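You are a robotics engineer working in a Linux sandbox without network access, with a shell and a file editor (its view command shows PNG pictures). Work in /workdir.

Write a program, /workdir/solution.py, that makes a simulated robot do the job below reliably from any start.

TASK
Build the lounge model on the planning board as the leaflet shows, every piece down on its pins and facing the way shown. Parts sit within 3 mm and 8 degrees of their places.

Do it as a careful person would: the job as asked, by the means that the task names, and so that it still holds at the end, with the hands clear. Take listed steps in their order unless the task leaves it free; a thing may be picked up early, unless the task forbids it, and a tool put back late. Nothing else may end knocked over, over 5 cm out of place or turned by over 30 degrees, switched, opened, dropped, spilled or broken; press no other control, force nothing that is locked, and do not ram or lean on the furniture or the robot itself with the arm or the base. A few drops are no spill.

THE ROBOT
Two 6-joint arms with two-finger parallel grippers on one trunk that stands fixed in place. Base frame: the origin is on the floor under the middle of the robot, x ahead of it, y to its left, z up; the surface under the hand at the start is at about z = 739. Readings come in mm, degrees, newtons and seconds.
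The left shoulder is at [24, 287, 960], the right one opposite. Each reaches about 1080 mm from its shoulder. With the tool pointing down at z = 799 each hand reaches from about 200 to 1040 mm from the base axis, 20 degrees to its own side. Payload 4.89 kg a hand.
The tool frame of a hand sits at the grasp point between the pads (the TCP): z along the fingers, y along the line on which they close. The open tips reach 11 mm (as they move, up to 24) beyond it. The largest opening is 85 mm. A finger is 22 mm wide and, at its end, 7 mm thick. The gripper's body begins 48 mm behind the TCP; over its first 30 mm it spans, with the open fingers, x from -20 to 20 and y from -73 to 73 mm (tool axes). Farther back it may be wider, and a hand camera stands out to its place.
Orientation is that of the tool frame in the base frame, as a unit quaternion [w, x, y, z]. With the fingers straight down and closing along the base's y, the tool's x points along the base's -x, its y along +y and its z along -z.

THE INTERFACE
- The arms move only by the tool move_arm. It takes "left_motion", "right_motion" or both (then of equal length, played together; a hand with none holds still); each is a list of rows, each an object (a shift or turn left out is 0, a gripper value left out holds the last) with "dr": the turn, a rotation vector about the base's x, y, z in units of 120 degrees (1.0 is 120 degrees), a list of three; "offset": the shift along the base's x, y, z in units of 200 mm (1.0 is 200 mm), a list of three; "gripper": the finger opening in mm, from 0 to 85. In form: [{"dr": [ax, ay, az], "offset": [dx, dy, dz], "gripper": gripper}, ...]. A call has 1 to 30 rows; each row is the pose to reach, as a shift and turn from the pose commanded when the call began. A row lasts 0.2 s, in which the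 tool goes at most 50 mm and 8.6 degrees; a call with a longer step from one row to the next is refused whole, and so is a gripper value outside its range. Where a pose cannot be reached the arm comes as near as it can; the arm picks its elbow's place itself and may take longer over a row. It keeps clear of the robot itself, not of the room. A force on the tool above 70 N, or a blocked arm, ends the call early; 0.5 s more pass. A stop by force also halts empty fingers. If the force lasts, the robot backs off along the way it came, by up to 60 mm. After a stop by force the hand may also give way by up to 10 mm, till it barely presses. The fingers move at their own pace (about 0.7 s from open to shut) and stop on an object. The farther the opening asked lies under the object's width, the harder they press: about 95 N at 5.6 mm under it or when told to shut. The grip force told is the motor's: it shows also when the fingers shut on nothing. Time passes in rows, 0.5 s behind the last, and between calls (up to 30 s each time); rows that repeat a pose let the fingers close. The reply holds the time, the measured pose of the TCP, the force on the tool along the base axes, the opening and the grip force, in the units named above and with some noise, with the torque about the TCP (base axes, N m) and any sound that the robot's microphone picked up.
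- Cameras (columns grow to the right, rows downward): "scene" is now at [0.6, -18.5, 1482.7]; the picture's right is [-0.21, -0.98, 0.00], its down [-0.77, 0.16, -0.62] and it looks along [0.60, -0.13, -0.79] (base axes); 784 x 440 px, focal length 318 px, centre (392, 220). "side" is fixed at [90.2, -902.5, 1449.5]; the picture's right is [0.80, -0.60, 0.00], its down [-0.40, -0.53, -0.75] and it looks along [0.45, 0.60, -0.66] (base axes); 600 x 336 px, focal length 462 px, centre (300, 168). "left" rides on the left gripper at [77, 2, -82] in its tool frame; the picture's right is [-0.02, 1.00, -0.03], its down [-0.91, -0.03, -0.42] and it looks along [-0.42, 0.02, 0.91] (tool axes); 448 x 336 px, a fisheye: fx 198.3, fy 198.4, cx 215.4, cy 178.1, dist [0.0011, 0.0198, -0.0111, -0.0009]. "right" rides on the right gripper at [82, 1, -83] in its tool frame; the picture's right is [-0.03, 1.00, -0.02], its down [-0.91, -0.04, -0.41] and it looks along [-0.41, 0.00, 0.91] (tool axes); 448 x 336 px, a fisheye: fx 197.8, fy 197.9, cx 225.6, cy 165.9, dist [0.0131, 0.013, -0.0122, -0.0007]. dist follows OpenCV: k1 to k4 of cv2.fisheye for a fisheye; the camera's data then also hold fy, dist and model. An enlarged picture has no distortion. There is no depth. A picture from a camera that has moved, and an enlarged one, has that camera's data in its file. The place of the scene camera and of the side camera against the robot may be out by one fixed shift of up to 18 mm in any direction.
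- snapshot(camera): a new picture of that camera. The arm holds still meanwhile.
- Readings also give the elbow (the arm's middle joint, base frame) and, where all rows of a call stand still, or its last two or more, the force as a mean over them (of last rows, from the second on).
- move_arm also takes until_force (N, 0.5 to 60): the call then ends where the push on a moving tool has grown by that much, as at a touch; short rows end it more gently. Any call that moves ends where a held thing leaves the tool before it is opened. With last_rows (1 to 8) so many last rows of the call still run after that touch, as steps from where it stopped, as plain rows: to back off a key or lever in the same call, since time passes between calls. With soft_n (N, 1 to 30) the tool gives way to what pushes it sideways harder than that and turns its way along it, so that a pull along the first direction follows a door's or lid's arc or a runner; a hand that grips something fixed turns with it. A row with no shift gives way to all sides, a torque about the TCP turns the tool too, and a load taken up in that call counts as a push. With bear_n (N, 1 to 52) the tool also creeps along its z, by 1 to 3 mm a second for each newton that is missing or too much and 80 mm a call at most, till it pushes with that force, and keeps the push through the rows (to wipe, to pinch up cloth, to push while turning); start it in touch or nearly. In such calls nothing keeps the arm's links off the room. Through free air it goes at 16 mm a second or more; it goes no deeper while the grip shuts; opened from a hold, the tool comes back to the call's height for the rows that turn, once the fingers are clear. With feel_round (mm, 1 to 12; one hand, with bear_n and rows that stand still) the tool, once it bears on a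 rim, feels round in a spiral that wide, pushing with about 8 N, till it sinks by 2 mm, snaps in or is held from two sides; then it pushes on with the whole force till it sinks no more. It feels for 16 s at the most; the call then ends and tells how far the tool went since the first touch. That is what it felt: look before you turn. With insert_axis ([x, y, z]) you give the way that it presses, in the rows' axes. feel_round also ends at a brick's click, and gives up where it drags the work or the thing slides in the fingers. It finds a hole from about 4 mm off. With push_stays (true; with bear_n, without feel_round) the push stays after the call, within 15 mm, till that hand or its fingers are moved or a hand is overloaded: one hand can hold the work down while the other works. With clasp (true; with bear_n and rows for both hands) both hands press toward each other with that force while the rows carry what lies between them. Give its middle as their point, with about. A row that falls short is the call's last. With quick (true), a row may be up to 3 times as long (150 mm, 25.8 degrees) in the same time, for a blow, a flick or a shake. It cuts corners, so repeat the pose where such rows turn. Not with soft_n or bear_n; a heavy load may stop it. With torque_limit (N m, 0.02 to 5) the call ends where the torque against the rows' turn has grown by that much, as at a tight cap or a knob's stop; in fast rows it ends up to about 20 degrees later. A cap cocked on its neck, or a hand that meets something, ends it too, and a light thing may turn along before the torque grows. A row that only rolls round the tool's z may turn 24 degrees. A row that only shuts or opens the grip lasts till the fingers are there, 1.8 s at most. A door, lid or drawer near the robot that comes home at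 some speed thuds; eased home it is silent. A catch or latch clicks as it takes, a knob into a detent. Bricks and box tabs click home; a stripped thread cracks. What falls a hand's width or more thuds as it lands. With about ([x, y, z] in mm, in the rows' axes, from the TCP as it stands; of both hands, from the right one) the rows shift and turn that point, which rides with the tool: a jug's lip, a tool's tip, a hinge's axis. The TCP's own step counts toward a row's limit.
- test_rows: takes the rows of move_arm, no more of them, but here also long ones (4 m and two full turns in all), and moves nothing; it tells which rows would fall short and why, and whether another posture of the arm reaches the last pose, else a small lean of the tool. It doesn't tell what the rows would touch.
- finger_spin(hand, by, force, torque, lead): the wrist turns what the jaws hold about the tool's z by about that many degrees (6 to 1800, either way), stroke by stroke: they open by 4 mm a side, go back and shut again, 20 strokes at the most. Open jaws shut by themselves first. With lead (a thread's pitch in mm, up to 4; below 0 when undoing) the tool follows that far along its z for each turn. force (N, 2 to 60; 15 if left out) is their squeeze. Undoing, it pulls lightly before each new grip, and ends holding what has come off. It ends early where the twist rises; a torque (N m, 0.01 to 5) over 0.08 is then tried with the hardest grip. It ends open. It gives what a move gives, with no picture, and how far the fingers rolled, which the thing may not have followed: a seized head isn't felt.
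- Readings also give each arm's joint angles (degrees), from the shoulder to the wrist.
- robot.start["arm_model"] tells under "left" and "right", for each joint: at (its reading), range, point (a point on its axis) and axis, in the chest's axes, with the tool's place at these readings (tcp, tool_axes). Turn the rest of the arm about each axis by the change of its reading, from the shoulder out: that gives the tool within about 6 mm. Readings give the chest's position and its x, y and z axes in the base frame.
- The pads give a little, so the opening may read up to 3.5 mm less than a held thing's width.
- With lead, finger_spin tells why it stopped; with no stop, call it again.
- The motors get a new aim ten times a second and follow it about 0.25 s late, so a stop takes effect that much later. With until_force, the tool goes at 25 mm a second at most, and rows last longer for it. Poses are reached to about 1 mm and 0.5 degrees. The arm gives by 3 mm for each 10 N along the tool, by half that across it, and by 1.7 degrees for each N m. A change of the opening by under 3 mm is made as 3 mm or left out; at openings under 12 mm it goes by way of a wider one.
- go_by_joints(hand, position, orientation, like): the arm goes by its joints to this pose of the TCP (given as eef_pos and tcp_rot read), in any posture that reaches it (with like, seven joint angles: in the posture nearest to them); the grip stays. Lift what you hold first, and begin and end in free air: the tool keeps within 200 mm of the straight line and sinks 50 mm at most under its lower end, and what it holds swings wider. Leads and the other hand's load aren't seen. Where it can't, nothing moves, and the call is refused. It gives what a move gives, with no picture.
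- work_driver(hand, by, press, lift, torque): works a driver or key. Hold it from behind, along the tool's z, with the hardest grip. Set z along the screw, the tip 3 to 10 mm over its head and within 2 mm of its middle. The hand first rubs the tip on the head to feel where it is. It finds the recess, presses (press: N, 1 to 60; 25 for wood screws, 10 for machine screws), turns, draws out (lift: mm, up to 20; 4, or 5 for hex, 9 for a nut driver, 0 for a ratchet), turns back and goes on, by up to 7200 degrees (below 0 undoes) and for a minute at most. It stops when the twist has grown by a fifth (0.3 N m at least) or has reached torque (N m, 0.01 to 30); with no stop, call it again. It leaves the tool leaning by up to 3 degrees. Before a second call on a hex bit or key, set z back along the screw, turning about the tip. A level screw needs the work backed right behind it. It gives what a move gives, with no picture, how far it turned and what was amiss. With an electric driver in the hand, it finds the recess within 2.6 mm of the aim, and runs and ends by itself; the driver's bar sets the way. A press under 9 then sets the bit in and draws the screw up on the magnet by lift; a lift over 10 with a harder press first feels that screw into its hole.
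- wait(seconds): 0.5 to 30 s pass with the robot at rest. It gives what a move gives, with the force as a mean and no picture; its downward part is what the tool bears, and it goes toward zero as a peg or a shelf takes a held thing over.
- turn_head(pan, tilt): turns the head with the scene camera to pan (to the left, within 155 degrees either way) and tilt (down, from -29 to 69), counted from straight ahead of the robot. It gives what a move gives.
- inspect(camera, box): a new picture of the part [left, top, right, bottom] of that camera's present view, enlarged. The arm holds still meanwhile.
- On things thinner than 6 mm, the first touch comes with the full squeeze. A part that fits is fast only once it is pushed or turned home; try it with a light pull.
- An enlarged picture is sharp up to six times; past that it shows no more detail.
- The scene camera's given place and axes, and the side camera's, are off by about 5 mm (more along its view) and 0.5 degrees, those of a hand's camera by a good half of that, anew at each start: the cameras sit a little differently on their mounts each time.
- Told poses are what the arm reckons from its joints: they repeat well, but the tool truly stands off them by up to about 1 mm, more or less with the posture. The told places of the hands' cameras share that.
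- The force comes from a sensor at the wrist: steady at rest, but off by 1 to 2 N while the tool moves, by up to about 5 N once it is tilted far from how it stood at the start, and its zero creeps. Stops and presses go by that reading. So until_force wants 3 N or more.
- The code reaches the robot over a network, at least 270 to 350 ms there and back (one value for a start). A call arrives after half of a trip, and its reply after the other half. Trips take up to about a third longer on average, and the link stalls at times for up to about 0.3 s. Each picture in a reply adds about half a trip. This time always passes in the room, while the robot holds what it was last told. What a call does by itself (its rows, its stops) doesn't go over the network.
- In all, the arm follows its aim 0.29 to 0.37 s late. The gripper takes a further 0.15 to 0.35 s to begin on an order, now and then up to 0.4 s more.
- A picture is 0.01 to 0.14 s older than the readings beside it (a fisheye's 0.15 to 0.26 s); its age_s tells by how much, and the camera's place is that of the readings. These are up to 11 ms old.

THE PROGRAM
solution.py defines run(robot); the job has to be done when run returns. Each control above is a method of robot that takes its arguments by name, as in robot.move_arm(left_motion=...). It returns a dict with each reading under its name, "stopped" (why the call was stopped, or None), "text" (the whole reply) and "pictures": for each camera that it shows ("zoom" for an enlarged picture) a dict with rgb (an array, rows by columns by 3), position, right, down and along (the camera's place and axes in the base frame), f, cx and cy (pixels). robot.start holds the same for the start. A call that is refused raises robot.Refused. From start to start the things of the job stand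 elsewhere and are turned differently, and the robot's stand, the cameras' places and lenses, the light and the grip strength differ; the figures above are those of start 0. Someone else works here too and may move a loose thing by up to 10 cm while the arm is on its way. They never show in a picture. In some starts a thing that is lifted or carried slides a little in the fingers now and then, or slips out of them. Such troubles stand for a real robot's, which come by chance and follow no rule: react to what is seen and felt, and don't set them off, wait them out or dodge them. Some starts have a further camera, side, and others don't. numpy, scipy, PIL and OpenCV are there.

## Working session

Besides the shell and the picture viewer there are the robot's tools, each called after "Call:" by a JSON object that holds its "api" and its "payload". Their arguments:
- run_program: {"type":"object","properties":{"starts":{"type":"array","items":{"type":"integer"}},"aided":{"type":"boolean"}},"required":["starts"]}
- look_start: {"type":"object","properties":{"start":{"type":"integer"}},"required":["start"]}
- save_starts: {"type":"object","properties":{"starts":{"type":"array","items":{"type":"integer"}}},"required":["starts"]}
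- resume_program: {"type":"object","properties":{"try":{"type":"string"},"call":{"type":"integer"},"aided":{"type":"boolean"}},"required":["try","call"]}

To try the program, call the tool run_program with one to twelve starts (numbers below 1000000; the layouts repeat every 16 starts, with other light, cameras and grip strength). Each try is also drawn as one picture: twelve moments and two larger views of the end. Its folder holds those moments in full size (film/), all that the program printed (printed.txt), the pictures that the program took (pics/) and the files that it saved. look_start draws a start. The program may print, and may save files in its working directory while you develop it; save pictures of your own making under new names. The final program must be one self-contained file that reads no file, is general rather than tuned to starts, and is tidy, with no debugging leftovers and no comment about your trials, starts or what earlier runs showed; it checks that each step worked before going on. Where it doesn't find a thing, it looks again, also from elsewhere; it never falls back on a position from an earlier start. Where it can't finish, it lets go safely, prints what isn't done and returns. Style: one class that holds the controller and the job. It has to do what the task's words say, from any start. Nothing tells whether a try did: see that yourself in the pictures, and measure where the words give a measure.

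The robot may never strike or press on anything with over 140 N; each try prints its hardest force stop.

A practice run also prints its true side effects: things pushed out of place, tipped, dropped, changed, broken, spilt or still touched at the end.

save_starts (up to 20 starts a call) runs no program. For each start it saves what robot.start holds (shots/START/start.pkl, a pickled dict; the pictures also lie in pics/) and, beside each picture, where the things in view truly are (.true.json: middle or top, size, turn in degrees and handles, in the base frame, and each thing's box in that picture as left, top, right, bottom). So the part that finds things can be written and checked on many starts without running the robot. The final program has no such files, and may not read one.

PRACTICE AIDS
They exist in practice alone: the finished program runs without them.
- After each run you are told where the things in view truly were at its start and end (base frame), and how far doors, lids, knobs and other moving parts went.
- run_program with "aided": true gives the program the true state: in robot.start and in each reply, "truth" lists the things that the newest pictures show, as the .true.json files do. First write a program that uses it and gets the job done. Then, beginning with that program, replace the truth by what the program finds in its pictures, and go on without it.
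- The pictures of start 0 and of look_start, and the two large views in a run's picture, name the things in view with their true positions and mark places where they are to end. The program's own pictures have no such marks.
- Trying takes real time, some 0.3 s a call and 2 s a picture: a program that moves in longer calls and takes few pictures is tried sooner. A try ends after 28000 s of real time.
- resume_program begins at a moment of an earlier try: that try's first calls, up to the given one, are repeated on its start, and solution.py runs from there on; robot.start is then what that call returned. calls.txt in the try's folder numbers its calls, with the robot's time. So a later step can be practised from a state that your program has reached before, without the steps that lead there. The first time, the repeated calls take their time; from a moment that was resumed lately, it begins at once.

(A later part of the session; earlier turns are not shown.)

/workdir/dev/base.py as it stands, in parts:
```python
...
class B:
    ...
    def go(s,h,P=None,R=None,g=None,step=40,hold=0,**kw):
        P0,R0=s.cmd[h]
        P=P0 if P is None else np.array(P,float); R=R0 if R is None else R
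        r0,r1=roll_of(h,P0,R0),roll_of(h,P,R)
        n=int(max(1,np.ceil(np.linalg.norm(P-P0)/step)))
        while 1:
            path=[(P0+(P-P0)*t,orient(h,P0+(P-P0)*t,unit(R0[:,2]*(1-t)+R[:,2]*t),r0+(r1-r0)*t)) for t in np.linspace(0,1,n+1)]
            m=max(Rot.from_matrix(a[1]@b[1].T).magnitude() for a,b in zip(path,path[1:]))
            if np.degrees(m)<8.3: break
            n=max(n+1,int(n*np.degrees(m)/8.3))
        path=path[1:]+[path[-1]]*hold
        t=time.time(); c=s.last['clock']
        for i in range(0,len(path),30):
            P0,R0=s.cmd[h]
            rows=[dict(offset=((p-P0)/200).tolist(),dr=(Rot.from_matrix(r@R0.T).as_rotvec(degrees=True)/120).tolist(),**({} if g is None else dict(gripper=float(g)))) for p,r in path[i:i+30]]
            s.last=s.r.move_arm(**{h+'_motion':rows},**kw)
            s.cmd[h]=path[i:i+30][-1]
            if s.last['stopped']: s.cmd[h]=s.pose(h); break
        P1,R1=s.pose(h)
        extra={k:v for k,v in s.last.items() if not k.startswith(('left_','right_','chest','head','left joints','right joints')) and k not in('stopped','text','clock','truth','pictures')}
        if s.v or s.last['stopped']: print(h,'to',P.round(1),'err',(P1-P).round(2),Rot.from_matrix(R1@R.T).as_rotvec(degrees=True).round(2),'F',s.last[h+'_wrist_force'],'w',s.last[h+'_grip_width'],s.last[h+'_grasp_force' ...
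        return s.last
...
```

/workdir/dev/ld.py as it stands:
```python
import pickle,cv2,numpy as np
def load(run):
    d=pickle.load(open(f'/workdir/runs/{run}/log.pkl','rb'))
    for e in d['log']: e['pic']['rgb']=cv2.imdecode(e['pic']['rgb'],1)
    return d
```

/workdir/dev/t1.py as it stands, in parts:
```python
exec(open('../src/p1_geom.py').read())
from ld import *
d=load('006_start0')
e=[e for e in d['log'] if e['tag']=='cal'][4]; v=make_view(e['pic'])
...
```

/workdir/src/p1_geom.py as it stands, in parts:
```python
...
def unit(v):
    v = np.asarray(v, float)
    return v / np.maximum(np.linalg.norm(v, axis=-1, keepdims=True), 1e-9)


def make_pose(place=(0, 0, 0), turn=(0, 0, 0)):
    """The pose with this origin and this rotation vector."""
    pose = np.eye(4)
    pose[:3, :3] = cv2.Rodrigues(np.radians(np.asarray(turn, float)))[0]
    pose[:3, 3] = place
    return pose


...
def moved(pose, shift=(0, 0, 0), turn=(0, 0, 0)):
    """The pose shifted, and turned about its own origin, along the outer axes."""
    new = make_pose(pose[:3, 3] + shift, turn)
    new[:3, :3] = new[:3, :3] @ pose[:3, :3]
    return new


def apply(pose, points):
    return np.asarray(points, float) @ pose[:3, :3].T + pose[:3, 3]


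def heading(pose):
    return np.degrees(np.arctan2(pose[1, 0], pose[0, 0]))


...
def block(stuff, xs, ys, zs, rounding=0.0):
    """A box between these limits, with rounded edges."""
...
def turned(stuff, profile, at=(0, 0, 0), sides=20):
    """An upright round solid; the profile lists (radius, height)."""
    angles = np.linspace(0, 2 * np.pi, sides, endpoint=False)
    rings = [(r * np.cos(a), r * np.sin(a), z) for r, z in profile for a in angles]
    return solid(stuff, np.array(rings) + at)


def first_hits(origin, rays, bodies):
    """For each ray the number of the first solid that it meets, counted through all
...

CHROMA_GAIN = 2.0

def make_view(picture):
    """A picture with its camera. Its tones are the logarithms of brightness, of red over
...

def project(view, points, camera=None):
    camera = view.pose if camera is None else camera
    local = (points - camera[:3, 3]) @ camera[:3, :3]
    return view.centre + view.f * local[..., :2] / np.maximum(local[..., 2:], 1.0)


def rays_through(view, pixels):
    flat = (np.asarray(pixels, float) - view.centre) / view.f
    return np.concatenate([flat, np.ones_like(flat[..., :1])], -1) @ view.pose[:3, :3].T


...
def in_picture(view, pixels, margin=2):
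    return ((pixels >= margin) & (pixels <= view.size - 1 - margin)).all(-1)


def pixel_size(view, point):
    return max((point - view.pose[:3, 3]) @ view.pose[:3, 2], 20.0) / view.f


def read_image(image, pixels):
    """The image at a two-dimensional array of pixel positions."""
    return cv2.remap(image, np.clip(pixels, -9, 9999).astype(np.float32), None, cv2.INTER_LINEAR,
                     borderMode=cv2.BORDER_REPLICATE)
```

View /workdir/pics/a.png

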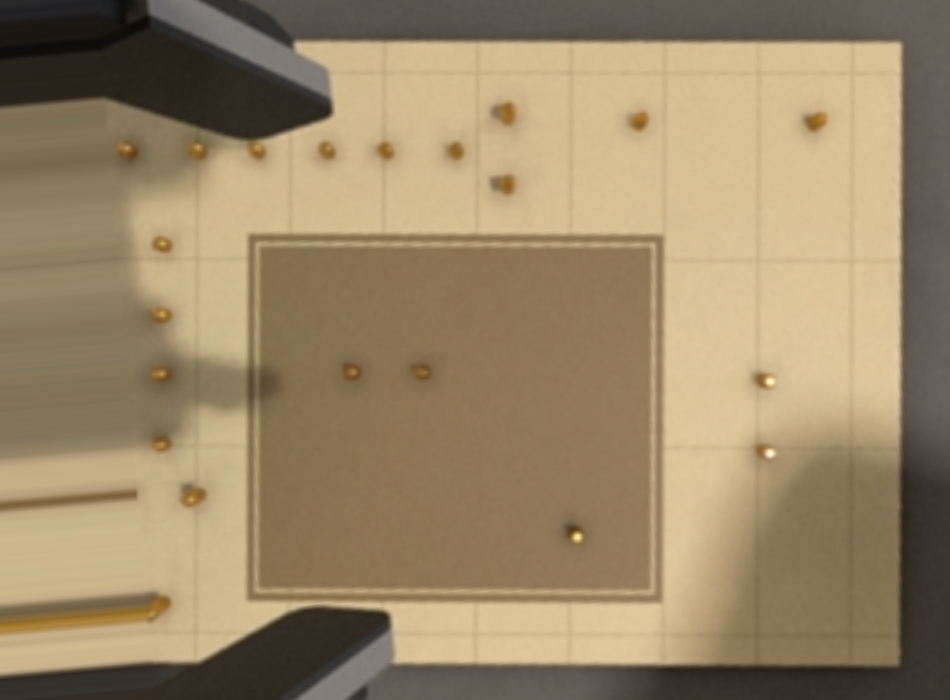

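```bash
cd /workdir; cat > src/p3_edges.py <<'E'
# ---------------------------------------------------------------- fitting by outlines

CLEAR_STEP = 0.3  # a step in tone of this size counts as a full edge


def outline(view, body, around, spacing, ground):
    """Points on the visible outlines of a body's solids, each with its outward normal in
    the picture and the step in tone expected there. Ground is the stuff behind it all."""
    solids, pose = body
    points, normals, owners = [], [], []
    for number, part in enumerate(solids):
        pixels = project(view, apply(pose, part.points))
        ring = cv2.convexHull(pixels.astype(np.float32), returnPoints=False)[:, 0]
        sides = part.points[np.roll(ring, -1)] - part.points[ring]
        steps = pixels[np.roll(ring, -1)] - pixels[ring]
        lengths = np.linalg.norm(steps, axis=1) * pixel_size(view, apply(pose, part.middle))
        ends = np.r_[0, np.cumsum(np.minimum(lengths, np.linalg.norm(sides, axis=1)) + 1e-6)]
        count = max(int(ends[-1] / spacing), 8)
        along = np.interp((np.arange(count) + 0.5) / count * ends[-1], ends, np.arange(len(ends)))
        side = along.astype(int)
        points.append(part.points[ring][side] + sides[side] * (along - side)[:, None])
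        normals.append(unit(steps[side][:, ::-1] * [1, -1]))
        owners.append(np.full(count, number))
    points, normals, owners = map(np.concatenate, (points, normals, owners))
    pixels = project(view, apply(pose, points))
    bodies = [body, *around, *view.screens]
    stuffs = np.array([part.stuff for parts, _ in bodies for part in parts] + [ground])
    aside = normals * max(1.2, 0.6 / pixel_size(view, pose[:3, 3]))
    inner, outer = first_hits(view.pose[:3, 3], rays_through(
        view, np.r_[pixels - aside, pixels + aside]), bodies).reshape(2, -1)
    edged = (stuffs[outer] != stuffs[owners]) & ((inner == owners) | (inner >= len(solids)))
    keep = edged & (inner == owners) & (stuffs[outer] != "hand") & in_picture(view, pixels)
    tones = np.array([TONES.get(stuff, (np.nan,) * 3) for stuff in stuffs])
    return Record(view=view, points=points[keep], pixels=pixels[keep], normals=normals[keep],
                  stuffs=stuffs[owners[keep]], owners=owners[keep], seen=keep.sum() / max(edged.sum(), 1),
                  expected=np.nan_to_num(tones[inner] - tones[outer])[keep],
                  grain=pixel_size(view, pose[:3, 3]))


def scan_edges(line, reach):
    """Adds to an outline how strong an edge lies at each offset along its normals."""
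    blur = np.clip(0.08 * reach / line.grain, 1.0, 3.0)
    half = int(reach / line.grain + 2 * blur + 2)
    line.offsets = np.arange(-half, half + 1)
    if not len(line.points):
        line.strength = np.zeros((0, len(line.offsets)))
        return line
    across = line.pixels[:, None] + line.normals[:, None] * line.offsets[:, None]
    along = (line.normals[:, ::-1] * [1, -1])[:, None]
    tones = np.mean([read_image(line.view.tones, across + k * along) for k in (-1.5, 0, 1.5)], 0)
    steps = -3.0 * blur * ndimage.gaussian_filter1d(tones, blur, axis=1, order=1, mode="nearest")
    size = np.linalg.norm(steps, axis=2)
    fitting = np.einsum("nkc,nc->nk", steps, unit(line.expected))
    known = np.linalg.norm(line.expected, axis=1, keepdims=True) > 0.45
    line.strength = np.where(known, np.maximum(1.3 * fitting - 0.3 * size, 0), size)
    return line


def pick_edges(line, reach):
    """Adds to an outline the edge that each point most likely belongs to, with a weight."""
    strength = scan_edges(line, reach).strength
    before, here, after = strength[:, :-2], strength[:, 1:-1], strength[:, 2:]
    nearness = np.exp(-0.5 * (line.offsets[1:-1] / max(0.7 * reach / line.grain, 1.5)) ** 2)
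    peaks = here * nearness * ((here >= before) & (here > after))
    best = np.arange(len(peaks)), peaks.argmax(1)
    bend = np.maximum(2 * here[best] - before[best] - after[best], 1e-6)
    fraction = np.clip((after[best] - before[best]) / (2 * bend), -1, 1)
    line.targets = line.pixels + line.normals * (line.offsets[best[1] + 1] + fraction)[:, None]
    line.weights = np.clip((peaks[best] - 0.04) / (CLEAR_STEP - 0.1), 0, 1)
    return line


def edge_gaps(line, pose, camera=None):
    """How far, in pixels, the outline at this pose lies from its edges."""
    pixels = project(line.view, apply(pose, line.points), camera)
    return ((pixels - line.targets) * line.normals).sum(1)


def edge_errors(line, pose, reach, camera=None):
    """The gaps in units of their scatter, flattened so that stray edges count little."""
    scatter = max(0.6, 0.15 * reach / line.grain)
    gaps = edge_gaps(line, pose, camera) / scatter
    return np.sign(gaps) * np.sqrt(line.weights * np.log1p(gaps ** 2))


def edge_support(line, pose):
    """For each point of the outline, from 0 to 1, how well an edge bears it out."""
    return line.weights * (np.abs(edge_gaps(line, pose)) < max(1.2, 0.6 / line.grain))


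E
cd dev; cat > cal0.py <<'E'
exec(open('../src/p1_geom.py').read()); exec(open('../src/p3_edges.py').read())
from ld import *
TONES=dict(table=(0,0,0),board=(.6,.15,.4),rug=(.1,.25,.4),brass=(0,.6,1.6))
def mkboard(rug,th=20,w=250): return [block('board',(-170,170),(-w/2,w/2),(-th,0)),block('rug',rug[:2],rug[2:],(0,.05))]
def fingers(e):
    w=e['read'][e['hand']+'_grip_width']/2; T=np.eye(4); T[:3,:3]=e['R']; T[:3,3]=e['P']
    return [([block('hand',(-17,17),sorted((s*(w-5),s*(w+20))),(-60,18)) for s in(1,-1)],T)]
def cal(d,T0,s0,free=False,rug=(-91,75,-99.5,47),verbose=True):
    E=[e for e in d['log'] if e['tag'] in('cal','pins')]
    V=[make_view(e['pic']) for e in E]
    for v,e in zip(V,E): v.hand=int(e['hand']=='right'); v.screens=fingers(e); v.f0=v.f
    n=len(V); x=np.zeros(17+6*n); board=mkboard(rug)
    def bp(x):
        T=moved(T0,x[:3],[0,0,x[3]]); T[:3,:3]*=s0+x[4]/100; return T
    def cam(x,i):
        c=x[5+6*V[i].hand:][:6]; o=x[17+6*i:][:6]
        return moved(V[i].told@make_pose(c[:3],c[3:]),o[:3],o[3:])
    for reach in(10,6,3,1.5,1.5):
        for i,v in enumerate(V): v.pose=cam(x,i)
        L=[pick_edges(outline(v,(board,bp(x)),[],5,'table'),reach) for v in V]
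        def res(x):
            T=bp(x)
            return np.concatenate([edge_errors(l,T,reach,cam(x,i)) for i,l in enumerate(L)]+[x[5:17]/([3,3,3,.3,.3,.3]*2),x[17:]/([.4,.4,.4,.03,.03,.03]*n)])
        x=least_squares(res,x,max_nfev=8).x
    for i,v in enumerate(V): v.pose=cam(x,i)
    if verbose:
        print('board',bp(x)[:3,3].round(2),heading(bp(x)).round(2),s0+x[4]/100,'\n',x[5:17].reshape(2,6).round(2))
        for i,l in enumerate(L):
            g=edge_gaps(l,bp(x))*l.grain; o=[]
            for st,b in(('board',(-170,170,-125,125)),('rug',rug)):
                for k in range(4):
                    m=(l.stuffs==st)&(abs(l.points[:,k//2]-b[k])<.01)&(l.weights>.5)
                    o.append('%5.2f%s'%(-np.median(g[m]),'b' if l.points[m,2].mean()<-10 else ' ') if m.sum()>5 else '      ')
            print(V[i].hand,x[17+6*i:][:6].round(2),'%.2f'%edge_support(l,bp(x)).mean(),' '.join(o))
    return x,bp(x),V
if __name__=='__main__':
    np.set_printoptions(suppress=True,linewidth=200,formatter={'float':'{:6.2f}'.format})
    cal(load('006_start0'),make_pose([565,-111,759],[0,0,173]),.988)
E
time python3 cal0.py
```

```text
board [564.76 -111.29 759.14] 173.35 0.9906879504477674 
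 [[ -0.96  -0.53  -1.31  -0.09   0.02  -0.58]
 [ -0.59   5.55  -0.68   0.31  -0.20   0.14]]
0 [  0.04  -0.09  -0.34  -0.02   0.00  -0.02] 1.00 -0.27  -0.02  -0.10  -0.07   0.49   0.07   0.38   0.36 
0 [ -0.14   0.25  -0.35  -0.02   0.03   0.03] 1.00         0.02  -0.14  -0.15   0.38   0.14   0.28   0.49 
0 [ -0.30  -0.07  -0.02  -0.03  -0.01  -0.00] 1.00 -0.38  -0.03  -0.14  -0.08   0.54   0.06   0.88   0.31 
0 [ -0.18   0.29   0.12  -0.02   0.04   0.03] 0.95        -0.03  -0.14  -0.12   1.61   0.09   0.41   0.31 
0 [ -0.11  -0.18  -0.63  -0.02   0.01   0.00] 1.00         0.02  -0.10  -0.23   0.28   0.19   0.31   0.29 
0 [ -0.08   0.23  -0.41  -0.01   0.01  -0.00] 1.00 -0.08         -0.08  -0.09   0.17   0.01   0.40   0.27 
0 [ -0.34  -0.01  -0.27  -0.03   0.02   0.03] 1.00 -0.26  -0.07         -0.02   0.35   0.22   0.27   0.27 
0 [ -0.27   0.04  -0.29  -0.00  -0.00  -0.02] 1.00 -0.19  -0.10  -0.03          0.67   0.03   0.41   0.35 
0 [ -0.24   0.06  -0.09  -0.02   0.04   0.01] 1.00         0.02  -0.10  -0.35   0.23   0.02   0.52   0.19 
0 [ -0.44   0.46  -0.44  -0.01  -0.04  -0.03] 0.97 -0.36         -0.17  -0.51   0.20   0.03   0.49   0.10 
0 [  0.39  -0.02   0.74  -0.00  -0.02   0.01] 1.00         0.01         -0.04         -0.02          0.27 
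0 [ -0.14  -0.22   0.00  -0.01   0.00  -0.01] 0.91         0.00  -0.03                 0.00   0.67        
0 [  0.67   0.01   0.96  -0.01  -0.02  -0.01] 0.89                      -0.07   1.28   0.05          0.08 
0 [  0.18  -0.15   0.67   0.00  -0.01  -0.00] 1.00               -0.11                 0.01   0.50        
1 [  0.08   0.12   0.19   0.00   0.00   0.02] 1.00 -0.24  -0.01  -0.11  -0.09   0.64   0.09   0.50   0.37 
1 [  0.04  -0.02  -0.20  -0.02   0.01  -0.01] 1.00 -0.20  -0.05  -0.06  -0.34   0.43   0.26   0.42   0.33 
1 [  0.10  -0.35  -0.33  -0.03  -0.01   0.00] 0.91 -0.95  -0.04  -1.15  -0.07   0.09   0.06   0.30   0.32 
1 [  0.10  -0.06  -0.12  -0.03   0.03  -0.03] 1.00         0.04  -0.16  -0.33   0.17   0.06   0.75   0.13 
1 [ -0.08  -0.16  -0.36  -0.01   0.02   0.00] 1.00         0.03  -0.20  -0.18   0.30   0.22   0.44   0.18 
1 [  0.21   0.03   0.14  -0.00   0.02   0.01] 1.00 -0.08         -0.17  -0.04   0.31   0.04   0.41   0.20 
1 [  0.30  -0.17   0.31  -0.02   0.01   0.01] 1.00 -0.10  -0.18         -0.02   0.58   0.28   0.55   0.37 
1 [  0.32   0.12   0.36  -0.02  -0.03  -0.04] 1.00 -0.22  -0.02  -0.03          0.89  -0.04   0.60   0.46 
1 [  0.24  -0.34   0.35  -0.01   0.04   0.04] 1.00         0.01  -0.20  -0.17   0.38   0.06   0.72   0.14 
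1 [ -0.36   0.24   0.02  -0.03  -0.04  -0.02] 0.90 -0.41         -0.09  -0.10   0.10          0.63   0.17 
real	0m23.562s
user	0m24.648s
sys	0m0.470s
```

```bash
cd /workdir; python3 - <<'E'
import re
p='src/p1_geom.py'; s=open(p).read()
a=s.index('CHROMA_GAIN = 2.0'); b=s.index('def project(')
s=s[:a]+'''# Tones are the logarithms of brightness, of red over green and of green over blue, so a step
# in tone does not depend on the light.
TO_TONES = np.array([[1 / 3, 2, 0], [1 / 3, -2, 2], [1 / 3, 0, -2]], np.float32)
BLACK_LEVEL = 14


def make_view(picture):
    """A picture with its camera: told is the camera's pose as given, pose as corrected.
    Screens are bodies that stand in the way."""
    told = np.eye(4)
    told[:3] = np.array([picture[k] for k in ("right", "down", "along", "position")], float).T
    told[:3, :3] = Rotation.from_matrix(told[:3, :3]).as_matrix()
    image = np.asarray(picture["rgb"], np.float32) + BLACK_LEVEL
    return Record(image=image, told=told, pose=told, f=picture["f"], screens=[],
                  centre=np.array([picture["cx"], picture["cy"]]) - 0.5,
                  size=np.array(image.shape[1::-1]))


'''+s[b:]
open(p,'w').write(s)
p='src/p3_edges.py'; s=open(p).read()
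a=s.index('    tones = np.mean([read_image(line.view.tones'); b=s.index('    size = np.linalg.norm(steps')
s=s[:a]+'''    colours = np.mean([read_image(line.view.image, across + k * along) for k in (-1.5, 0, 1.5)], 0)
    slopes = ndimage.gaussian_filter1d(colours, blur, axis=1, order=1, mode="nearest")
    levels = ndimage.gaussian_filter1d(colours, 4 * blur, axis=1, mode="nearest")
    steps = -3.2 * blur * slopes / levels @ TO_TONES
'''+s[b:]
s=s.replace("half = int(reach / line.grain + 2 * blur + 2)","half = int(reach / line.grain + 2 * blur + 4)")
open(p,'w').write(s)
E
cd dev; cat > t1.py <<'E'
from cal0 import *
np.set_printoptions(suppress=True,linewidth=200,formatter={'float':'{:6.2f}'.format})
d=load('006_start0')
x,T,V=cal(d,make_pose([565,-111,759],[0,0,173]),.988,rug=(-91.3,75.1,-99.9,47.2))
pickle.dump((x,T,[v.pose for v in V]),open('cal006.pkl','wb'))
out=[]
for n,c,z,h in(('chair',(772,-402),785,50),('side',(466,-583),778,80),('cback',(664,-600),764,50),('cseat',(697,117),763,50),('pouffe',(755,222),756,50),('shade',(669,-516),762,50)):
    e=[e for e in d['log'] if e['tag']==n][0]; v=make_view(e['pic']); k=x[5+6*(e['hand']=='right'):][:6]; v.pose=v.told@make_pose(k[:3],k[3:])
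    g=np.stack(np.meshgrid(c[0]+np.linspace(-h,h,400),c[1]+np.linspace(h,-h,400),z),-1)[:,:,0]
    out.append(read_image(e['pic']['rgb'],project(v,g)))
cv2.imwrite('../pics/a.png',np.vstack([np.hstack(out[:3]),np.hstack(out[3:])])[...,::-1])
E
python3 t1.py
```

```text
board [564.77 -111.27 759.03] 173.32 0.9902501499798371 
 [[ -0.98  -0.78  -1.24  -0.14   0.02  -0.55]
 [ -0.88   5.42  -0.64   0.28  -0.15   0.19]]
0 [  0.01  -0.08  -0.24  -0.01   0.01  -0.01] 1.00 -0.14   0.00  -0.08  -0.08   0.37   0.04   0.16   0.21 
0 [ -0.12   0.25  -0.25  -0.02   0.03   0.03] 1.00         0.04  -0.08  -0.13   0.28   0.09   0.11   0.29 
0 [ -0.32  -0.05   0.04  -0.02  -0.00  -0.00] 1.00 -0.27  -0.03  -0.17  -0.07   0.34   0.04   0.30   0.19 
0 [ -0.25   0.25   0.06  -0.01   0.04   0.02] 0.96         0.02  -0.15  -0.13   0.93   0.10   0.11   0.19 
0 [ -0.09  -0.16  -0.42  -0.02   0.01   0.00] 1.00         0.02  -0.08  -0.17   0.21   0.16   0.10   0.18 
0 [ -0.15   0.21  -0.33  -0.01   0.02  -0.00] 1.00 -0.02         -0.06  -0.07   0.12   0.01   0.20   0.16 
0 [ -0.28   0.00  -0.15  -0.02   0.02   0.02] 1.00 -0.14  -0.04         -0.03   0.25   0.16   0.10   0.14 
0 [ -0.25   0.07  -0.24  -0.00   0.00  -0.02] 1.00 -0.16  -0.07  -0.01          0.38   0.03   0.14   0.18 
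0 [ -0.21   0.05  -0.06  -0.01   0.03   0.01] 1.00         0.03  -0.12  -0.29   0.24  -0.01   0.17   0.12 
0 [ -0.38   0.35  -0.24  -0.02  -0.04  -0.02] 1.00 -0.18         -0.14  -0.27   0.14   0.01   0.17   0.10 
0 [  0.35   0.02   0.56  -0.00  -0.01   0.01] 1.00         0.01         -0.03         -0.03          0.15 
0 [ -0.12  -0.15  -0.15  -0.00   0.00  -0.01] 1.00         0.02  -0.04                -0.01   0.31        
0 [  0.42  -0.02   0.41  -0.01  -0.01  -0.01] 0.91                      -0.07   0.69   0.07          0.07 
0 [  0.18  -0.14   0.71   0.00  -0.01  -0.01] 1.00               -0.11                 0.00   0.12        
1 [  0.06   0.11   0.15  -0.00   0.00   0.01] 1.00 -0.17   0.01  -0.08  -0.10   0.42   0.04   0.19   0.22 
1 [  0.06  -0.07  -0.17  -0.02   0.00  -0.01] 1.00 -0.17  -0.01  -0.05  -0.24   0.27   0.15   0.17   0.21 
1 [  0.14  -0.17  -0.11  -0.02  -0.02   0.01] 1.00 -0.53   0.01  -0.51  -0.07   0.18   0.03   0.22   0.14 
1 [  0.14  -0.11  -0.04  -0.02   0.01  -0.03] 1.00         0.06  -0.17  -0.19   0.11   0.02   0.25   0.09 
1 [ -0.06  -0.18  -0.28  -0.01   0.01   0.00] 1.00         0.04  -0.14  -0.15   0.23   0.14   0.16   0.10 
1 [  0.15   0.02   0.11  -0.00   0.02   0.01] 1.00 -0.04         -0.12  -0.04   0.21   0.05   0.18   0.13 
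1 [  0.29  -0.15   0.24  -0.02   0.00   0.01] 1.00 -0.09  -0.10         -0.02   0.38   0.18   0.19   0.22 
1 [  0.31   0.15   0.25  -0.02  -0.03  -0.04] 1.00 -0.20  -0.02  -0.02          0.58   0.00   0.22   0.24 
1 [  0.25  -0.32   0.23  -0.02   0.03   0.03] 1.00         0.04  -0.24  -0.15   0.26   0.03   0.24   0.12 
1 [ -0.14   0.13  -0.08  -0.03  -0.04  -0.01] 1.00 -0.24         -0.15  -0.09   0.08          0.22   0.16 
```

View /workdir/pics/a.png

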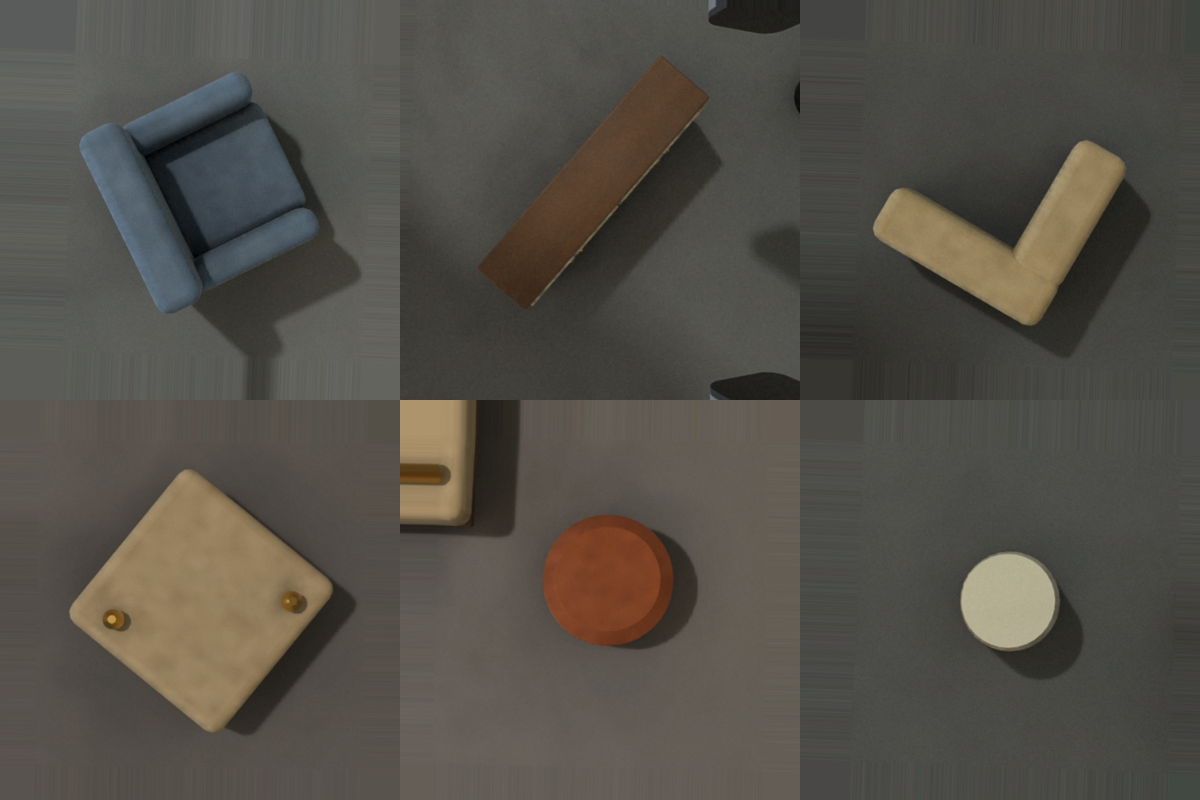

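```bash
cd /workdir/dev; cat > shape.py <<'E'
import sys
exec(open('cal0.py').read().split("if __name__")[0])
np.set_printoptions(suppress=True,linewidth=200,formatter={'float':'{:6.2f}'.format})
TONES.update(fabric=(.5,.25,.6),plinth=(-.6,.8,.7),rust=(-.2,1.2,1.1),rust2=(-.7,1.2,1.1),wood=(-.3,.8,.6),cream=(.6,.1,.3),blue=(.05,-.4,-.4),black=(-.8,0,-.1),brass=(0,.7,1.7))
d=load('006_start0'); xc,TB,VP=pickle.load(open('cal006.pkl','rb')); S=.989
def pin(p,at,h): return turned('brass',[(p.pr,0),(p.pr,h-p.pc),(p.pt,h)],at,12)
PIN=dict(pr=2.7,pc=2.5,pt=1.2,ph=7)
def B(st,a,b,z0,z1,r=0): return block(st,(-a,a),(-b,b),(z0,z1),r)
M=dict(
 seat=((483,132,134),dict(a=25,b=25,pa=24,pb=24,h0=10,h=24,r=3,x1=-14,y1=17.5,x2=14,y2=17.5,**PIN),lambda p:[B('plinth',p.pa,p.pb,0,p.h0),B('fabric',p.a,p.b,p.h0,p.h,p.r),pin(p,(p.x1,p.y1,p.h),p.ph),pin(p,(p.x2,p.y2,p.h),p.ph)]),
 cseat=((697,117,141),dict(a=25,b=25,pa=24,pb=24,h0=10,h=24,r=3,x1=-17.5,y1=-13,x2=13,y2=17.5,**PIN),lambda p:[B('plinth',p.pa,p.pb,0,p.h0),B('fabric',p.a,p.b,p.h0,p.h,p.r),pin(p,(p.x1,p.y1,p.h),p.ph),pin(p,(p.x2,p.y2,p.h),p.ph)]),
 frame=((579,144,-145),dict(a=21,b=21,h=22,x1=-14,y1=0,x2=14,y2=0,**PIN),lambda p:[B('wood',p.a,p.b,0,p.h),pin(p,(p.x1,p.y1,p.h),p.ph),pin(p,(p.x2,p.y2,p.h),p.ph)]),
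 top=((395,348,30),dict(a=26,b=26,h=10,r=1),lambda p:[B('cream',p.a,p.b,0,p.h,p.r)]),
 pouffe=((757,227,0),dict(r=16,r0=14,r1=13.5,h0=3,h1=15,h=18),lambda p:[turned('rust',[(p.r0,0),(p.r,p.h0),(p.r,p.h1),(p.r1,p.h)],sides=32)]),
 back=((578,-321,92),dict(a=24.5,b=7.5,pa=24,pb=7,h0=10,h=25,r=3),lambda p:[B('plinth',p.pa,p.pb,0,p.h0),B('fabric',p.a,p.b,p.h0,p.h,p.r)]),
 arm=((612,-420,1),dict(a=25,b=8,pa=24.5,pb=7.5,h0=17,h=38,r=3),lambda p:[B('rust2',p.pa,p.pb,0,p.h0),B('rust',p.a,p.b,p.h0,p.h,p.r)]),
 cback=((664,-600,149),dict(a=24.75,w=15,e=24.75,i=.5,h0=10,h=25,r=3),lambda p:[block('plinth',(-p.a+p.i,p.a-p.i),(p.e-p.w+p.i,p.e-p.i),(0,p.h0)),block('plinth',(-p.a+p.i,-p.a+p.w-p.i),(-p.e+p.i,p.e-p.i),(0,p.h0)),block('fabric',(-p.a,p.a),(p.e-p.w,p.e),(p.h0,p.h),p.r),block('fabric',(-p.a,-p.a+p.w),(-p.e,p.e),(p.h0,p.h),p.r)]),
 lamp=((571,-534,0),dict(r=13,h0=17,r1=3.3,r2=1.5,h1=75,h=78),lambda p:[turned('black',[(p.r,0),(p.r,p.h0)],sides=32),turned('black',[(p.r1,p.h0),(p.r1,p.h1),(p.r2,p.h)])]),
 shade=((671.5,-516.3,0),dict(r=14,r1=12,h=23),lambda p:[turned('cream',[(p.r,0),(p.r1,p.h)],sides=32)]),
 chair=((772.7,-398.3,115),dict(a=25,b=25,pa=24,pb=24,pf=24,h0=10,h=48,ha=38,hs=24,wa=8,wb=12,fs=25,r=3),lambda p:[block('plinth',(-p.pa,p.pa),(-p.pf,p.pb),(0,p.h0)),block('blue',(-p.a,p.a),(p.b-p.wb,p.b),(p.h0,p.h),p.r),block('blue',(-p.a,-p.a+p.wa),(-p.b,p.b),(p.h0,p.ha),p.r),block('blue',(p.a-p.wa,p.a),(-p.b,p.b),(p.h0,p.ha),p.r),block('blue',(-p.a+p.wa,p.a-p.wa),(-p.fs,p.b),(p.h0,p.hs),p.r)]),
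 side=((463.6,-575.8,49),dict(a=56,b=13,h=38,da=54,dt=1,d0=4,d1=36),lambda p:[B('wood',p.a,p.b,0,p.h),block('cream',(-p.da,p.da),(-p.b-p.dt,-p.b+1),(p.d0,p.d1))]),
)
PP=[(-139.5,81),(-111.5,81),(-88,81),(-60,81),(-36.5,81),(-8.5,81),(11,95),(11,67),(65,93),(135,93),(-125.5,43.5),(-125.5,15.5),(-125.5,-8),(-125.5,-36),(-139.5,-56.5),(-111.5,-56.5),(-125,-100),(-50,-8),(-22,-8),(40,-73),(115,-11),(115,-39)]
M['pins']=(None,dict(**PIN,pl=14,**{f'{a}{i}':q[k] for i,q in enumerate(PP) for k,a in enumerate('xy')}),lambda p:mkboard((-91.4,75.1,-100,47.3))+[pin(p,(getattr(p,f'x{i}'),getattr(p,f'y{i}'),0),p.pl if i in(6,7,14,15,16) else p.ph) for i in range(22)])
real=solid; ims=[]
for name in sys.argv[1:] or M:
    at,p0,fn=M[name]; keys=list(p0); q0=np.array(list(p0.values()),float)
    E=[e for e in d['log'] if e['tag']==name or (name=='pins' and e['tag']=='cal')]; V=[make_view(e['pic']) for e in E]; n=len(V)
    base=[v.told@make_pose(*xc[5+6*(e['hand']=='right'):][:6].reshape(2,3)) for v,e in zip(V,E)] if at else VP
    for v,e in zip(V,E): v.screens=fingers(e)
    T0=make_pose([at[0],at[1],759.05-19.8],[0,0,at[2]])@np.diag([S,S,S,1]) if at else TB
    x=np.r_[np.zeros(3+3*n),q0]
    un=lambda x:(moved(T0,[x[0],x[1],0],[0,0,x[2]]),[moved(b,x[3+3*i:6+3*i]) for i,b in enumerate(base)],Record(**dict(zip(keys,x[3+3*n:]))))
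    for reach in((4,3,2,1.2,.8,.8) if at else (2,1.2,.8)):
        solid=real; T,C,p=un(x); parts=fn(p)
        for v,c in zip(V,C): v.pose=c
        L=[pick_edges(outline(v,(parts,T),[],1 if at else 2,'table'),reach) for v in V]
        solid=lambda st,pts:Record(points=np.array(pts))
        def res(x):
            T,C,p=un(x); parts=fn(p); out=[x[:3]/5,x[3:3+3*n]/.15,(x[3+3*n:]-q0)/1.5]
            for l,c in zip(L,C):
                g=np.zeros(len(l.points))
                for k,pt in enumerate(parts):
                    m=l.owners==k
                    if m.any(): g[m]=(l.normals[m]@project(l.view,apply(T,pt.points),c).T).max(1)-(l.normals[m]*l.targets[m]).sum(1)
                g/=max(.7,.2*reach/l.grain); out.append(.6*np.sign(g)*np.sqrt(l.weights*np.log1p(g*g)))
            return np.concatenate(out)
        if at: x=least_squares(res,x,max_nfev=12).x
        else: x[3+3*n:]=least_squares(lambda y:res(np.r_[x[:3+3*n],y]),x[3+3*n:],max_nfev=5).x
    T,C,p=un(x); solid=real
    print(name,T[:3,3],'%.1f'%heading(T),' '.join(f'{k}={v:.2f}' for k,v in vars(p).items()),'off %.2f'%abs(x[3:3+3*n]).max(),[round(edge_support(l,T).mean(),2) for l in L][:4] and '')
    for l,e in list(zip(L,E))[-2:]:
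        im=np.clip(e['pic']['rgb']*1.4,0,255).astype(np.uint8)
        for u,g in zip(project(l.view,apply(T,l.points)),edge_support(l,T)): cv2.circle(im,(int(u[0]*16),int(u[1]*16)),14,(0,255,0) if g>.5 else(255,0,0),-1,cv2.LINE_AA,4)
        ims.append(cv2.resize(im,(320,320),interpolation=cv2.INTER_AREA))
while len(ims)%6: ims.append(ims[0]*0)
cv2.imwrite('../pics/a.png',np.vstack([np.hstack(ims[i:i+6]) for i in range(0,len(ims),6)])[...,::-1])
E
time python3 shape.py
```

```text
seat [483.42 132.02 739.25] 135.1 a=25.14 b=25.02 pa=23.57 pb=23.60 h0=9.55 h=24.91 r=3.09 x1=-13.79 y1=17.77 x2=14.23 y2=17.31 pr=2.36 pc=2.15 pt=0.88 ph=6.49 off 0.37 
cseat [697.55 116.87 739.25] 141.9 a=24.91 b=25.00 pa=23.51 pb=23.47 h0=9.09 h=25.16 r=3.00 x1=-17.78 y1=-13.67 x2=14.40 y2=17.25 pr=2.35 pc=1.95 pt=0.95 ph=6.26 off 0.32 
frame [580.00 143.59 739.25] -141.7 a=20.60 b=20.33 h=23.00 x1=-13.82 y1=0.54 x2=14.14 y2=-0.83 pr=2.43 pc=2.65 pt=0.94 ph=6.22 off 0.25 
top [395.00 348.22 739.25] 30.6 a=26.13 b=26.13 h=10.02 r=1.00 off 0.34 
pouffe [757.15 227.06 739.25] -0.1 r=16.62 r0=13.98 r1=13.38 h0=3.28 h1=16.63 h=20.23 off 0.24 
back [578.28 -320.99 739.25] 92.9 a=24.50 b=7.50 pa=23.13 pb=6.64 h0=9.89 h=25.02 r=2.99 off 0.07 
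arm [611.65 -419.33 739.25] 1.1 a=24.83 b=7.94 pa=23.78 pb=6.78 h0=14.03 h=38.01 r=3.03 off 0.20 
cback [663.62 -599.74 739.25] 149.4 a=24.71 w=15.28 e=24.82 i=1.26 h0=9.38 h=24.91 r=3.03 off 0.29 
lamp [570.91 -533.33 739.25] -0.3 r=12.91 h0=15.99 r1=2.90 r2=1.50 h1=76.59 h=78.03 off 0.31 
shade [671.07 -516.13 739.25] -0.0 r=14.03 r1=12.11 h=20.16 off 0.15 
chair [772.61 -399.01 739.25] 116.0 a=24.81 b=23.76 pa=21.76 pb=20.75 pf=22.25 h0=9.14 h=50.40 ha=36.77 hs=24.19 wa=7.77 wb=12.28 fs=24.71 r=2.92 off 0.23 
side [463.35 -576.14 739.25] 49.3 a=55.73 b=12.85 h=43.93 da=53.29 dt=1.20 d0=10.88 d1=36.08 off 0.17 
pins [564.77 -111.27 759.03] 173.3 pr=2.77 pc=2.76 pt=0.92 ph=7.25 pl=12.08 x0=-139.22 y0=80.13 x1=-111.02 y1=80.21 x2=-87.49 y2=80.10 x3=-59.44 y3=80.17 x4=-35.94 y4=80.11 x5=-7.89 y5=80.09 x6=12.57 y6=94.10 x7=12.61 y7=66.04 x8=65.07 y8=92.06 x9=135.15 y9=92.10 x10=-124.99 y10=42.56 x11=-124.98 y11=14.49 x12=-125.00 y12=-9.05 x13=-125.00 y13=-37.10 x14=-139.31 y14=-57.70 x15=-111.19 y15=-57.63 x16=-125.82 y16=-101.61 x17=-49.06 y17=-8.02 x18=-21.00 y18=-8.04 x19=40.15 y19=-72.24 x20=115.16 y20=-11.08 x21=115.05 y21=-39.14 off 0.00 
real	0m40.623s
user	0m50.480s
sys	0m0.393s
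```

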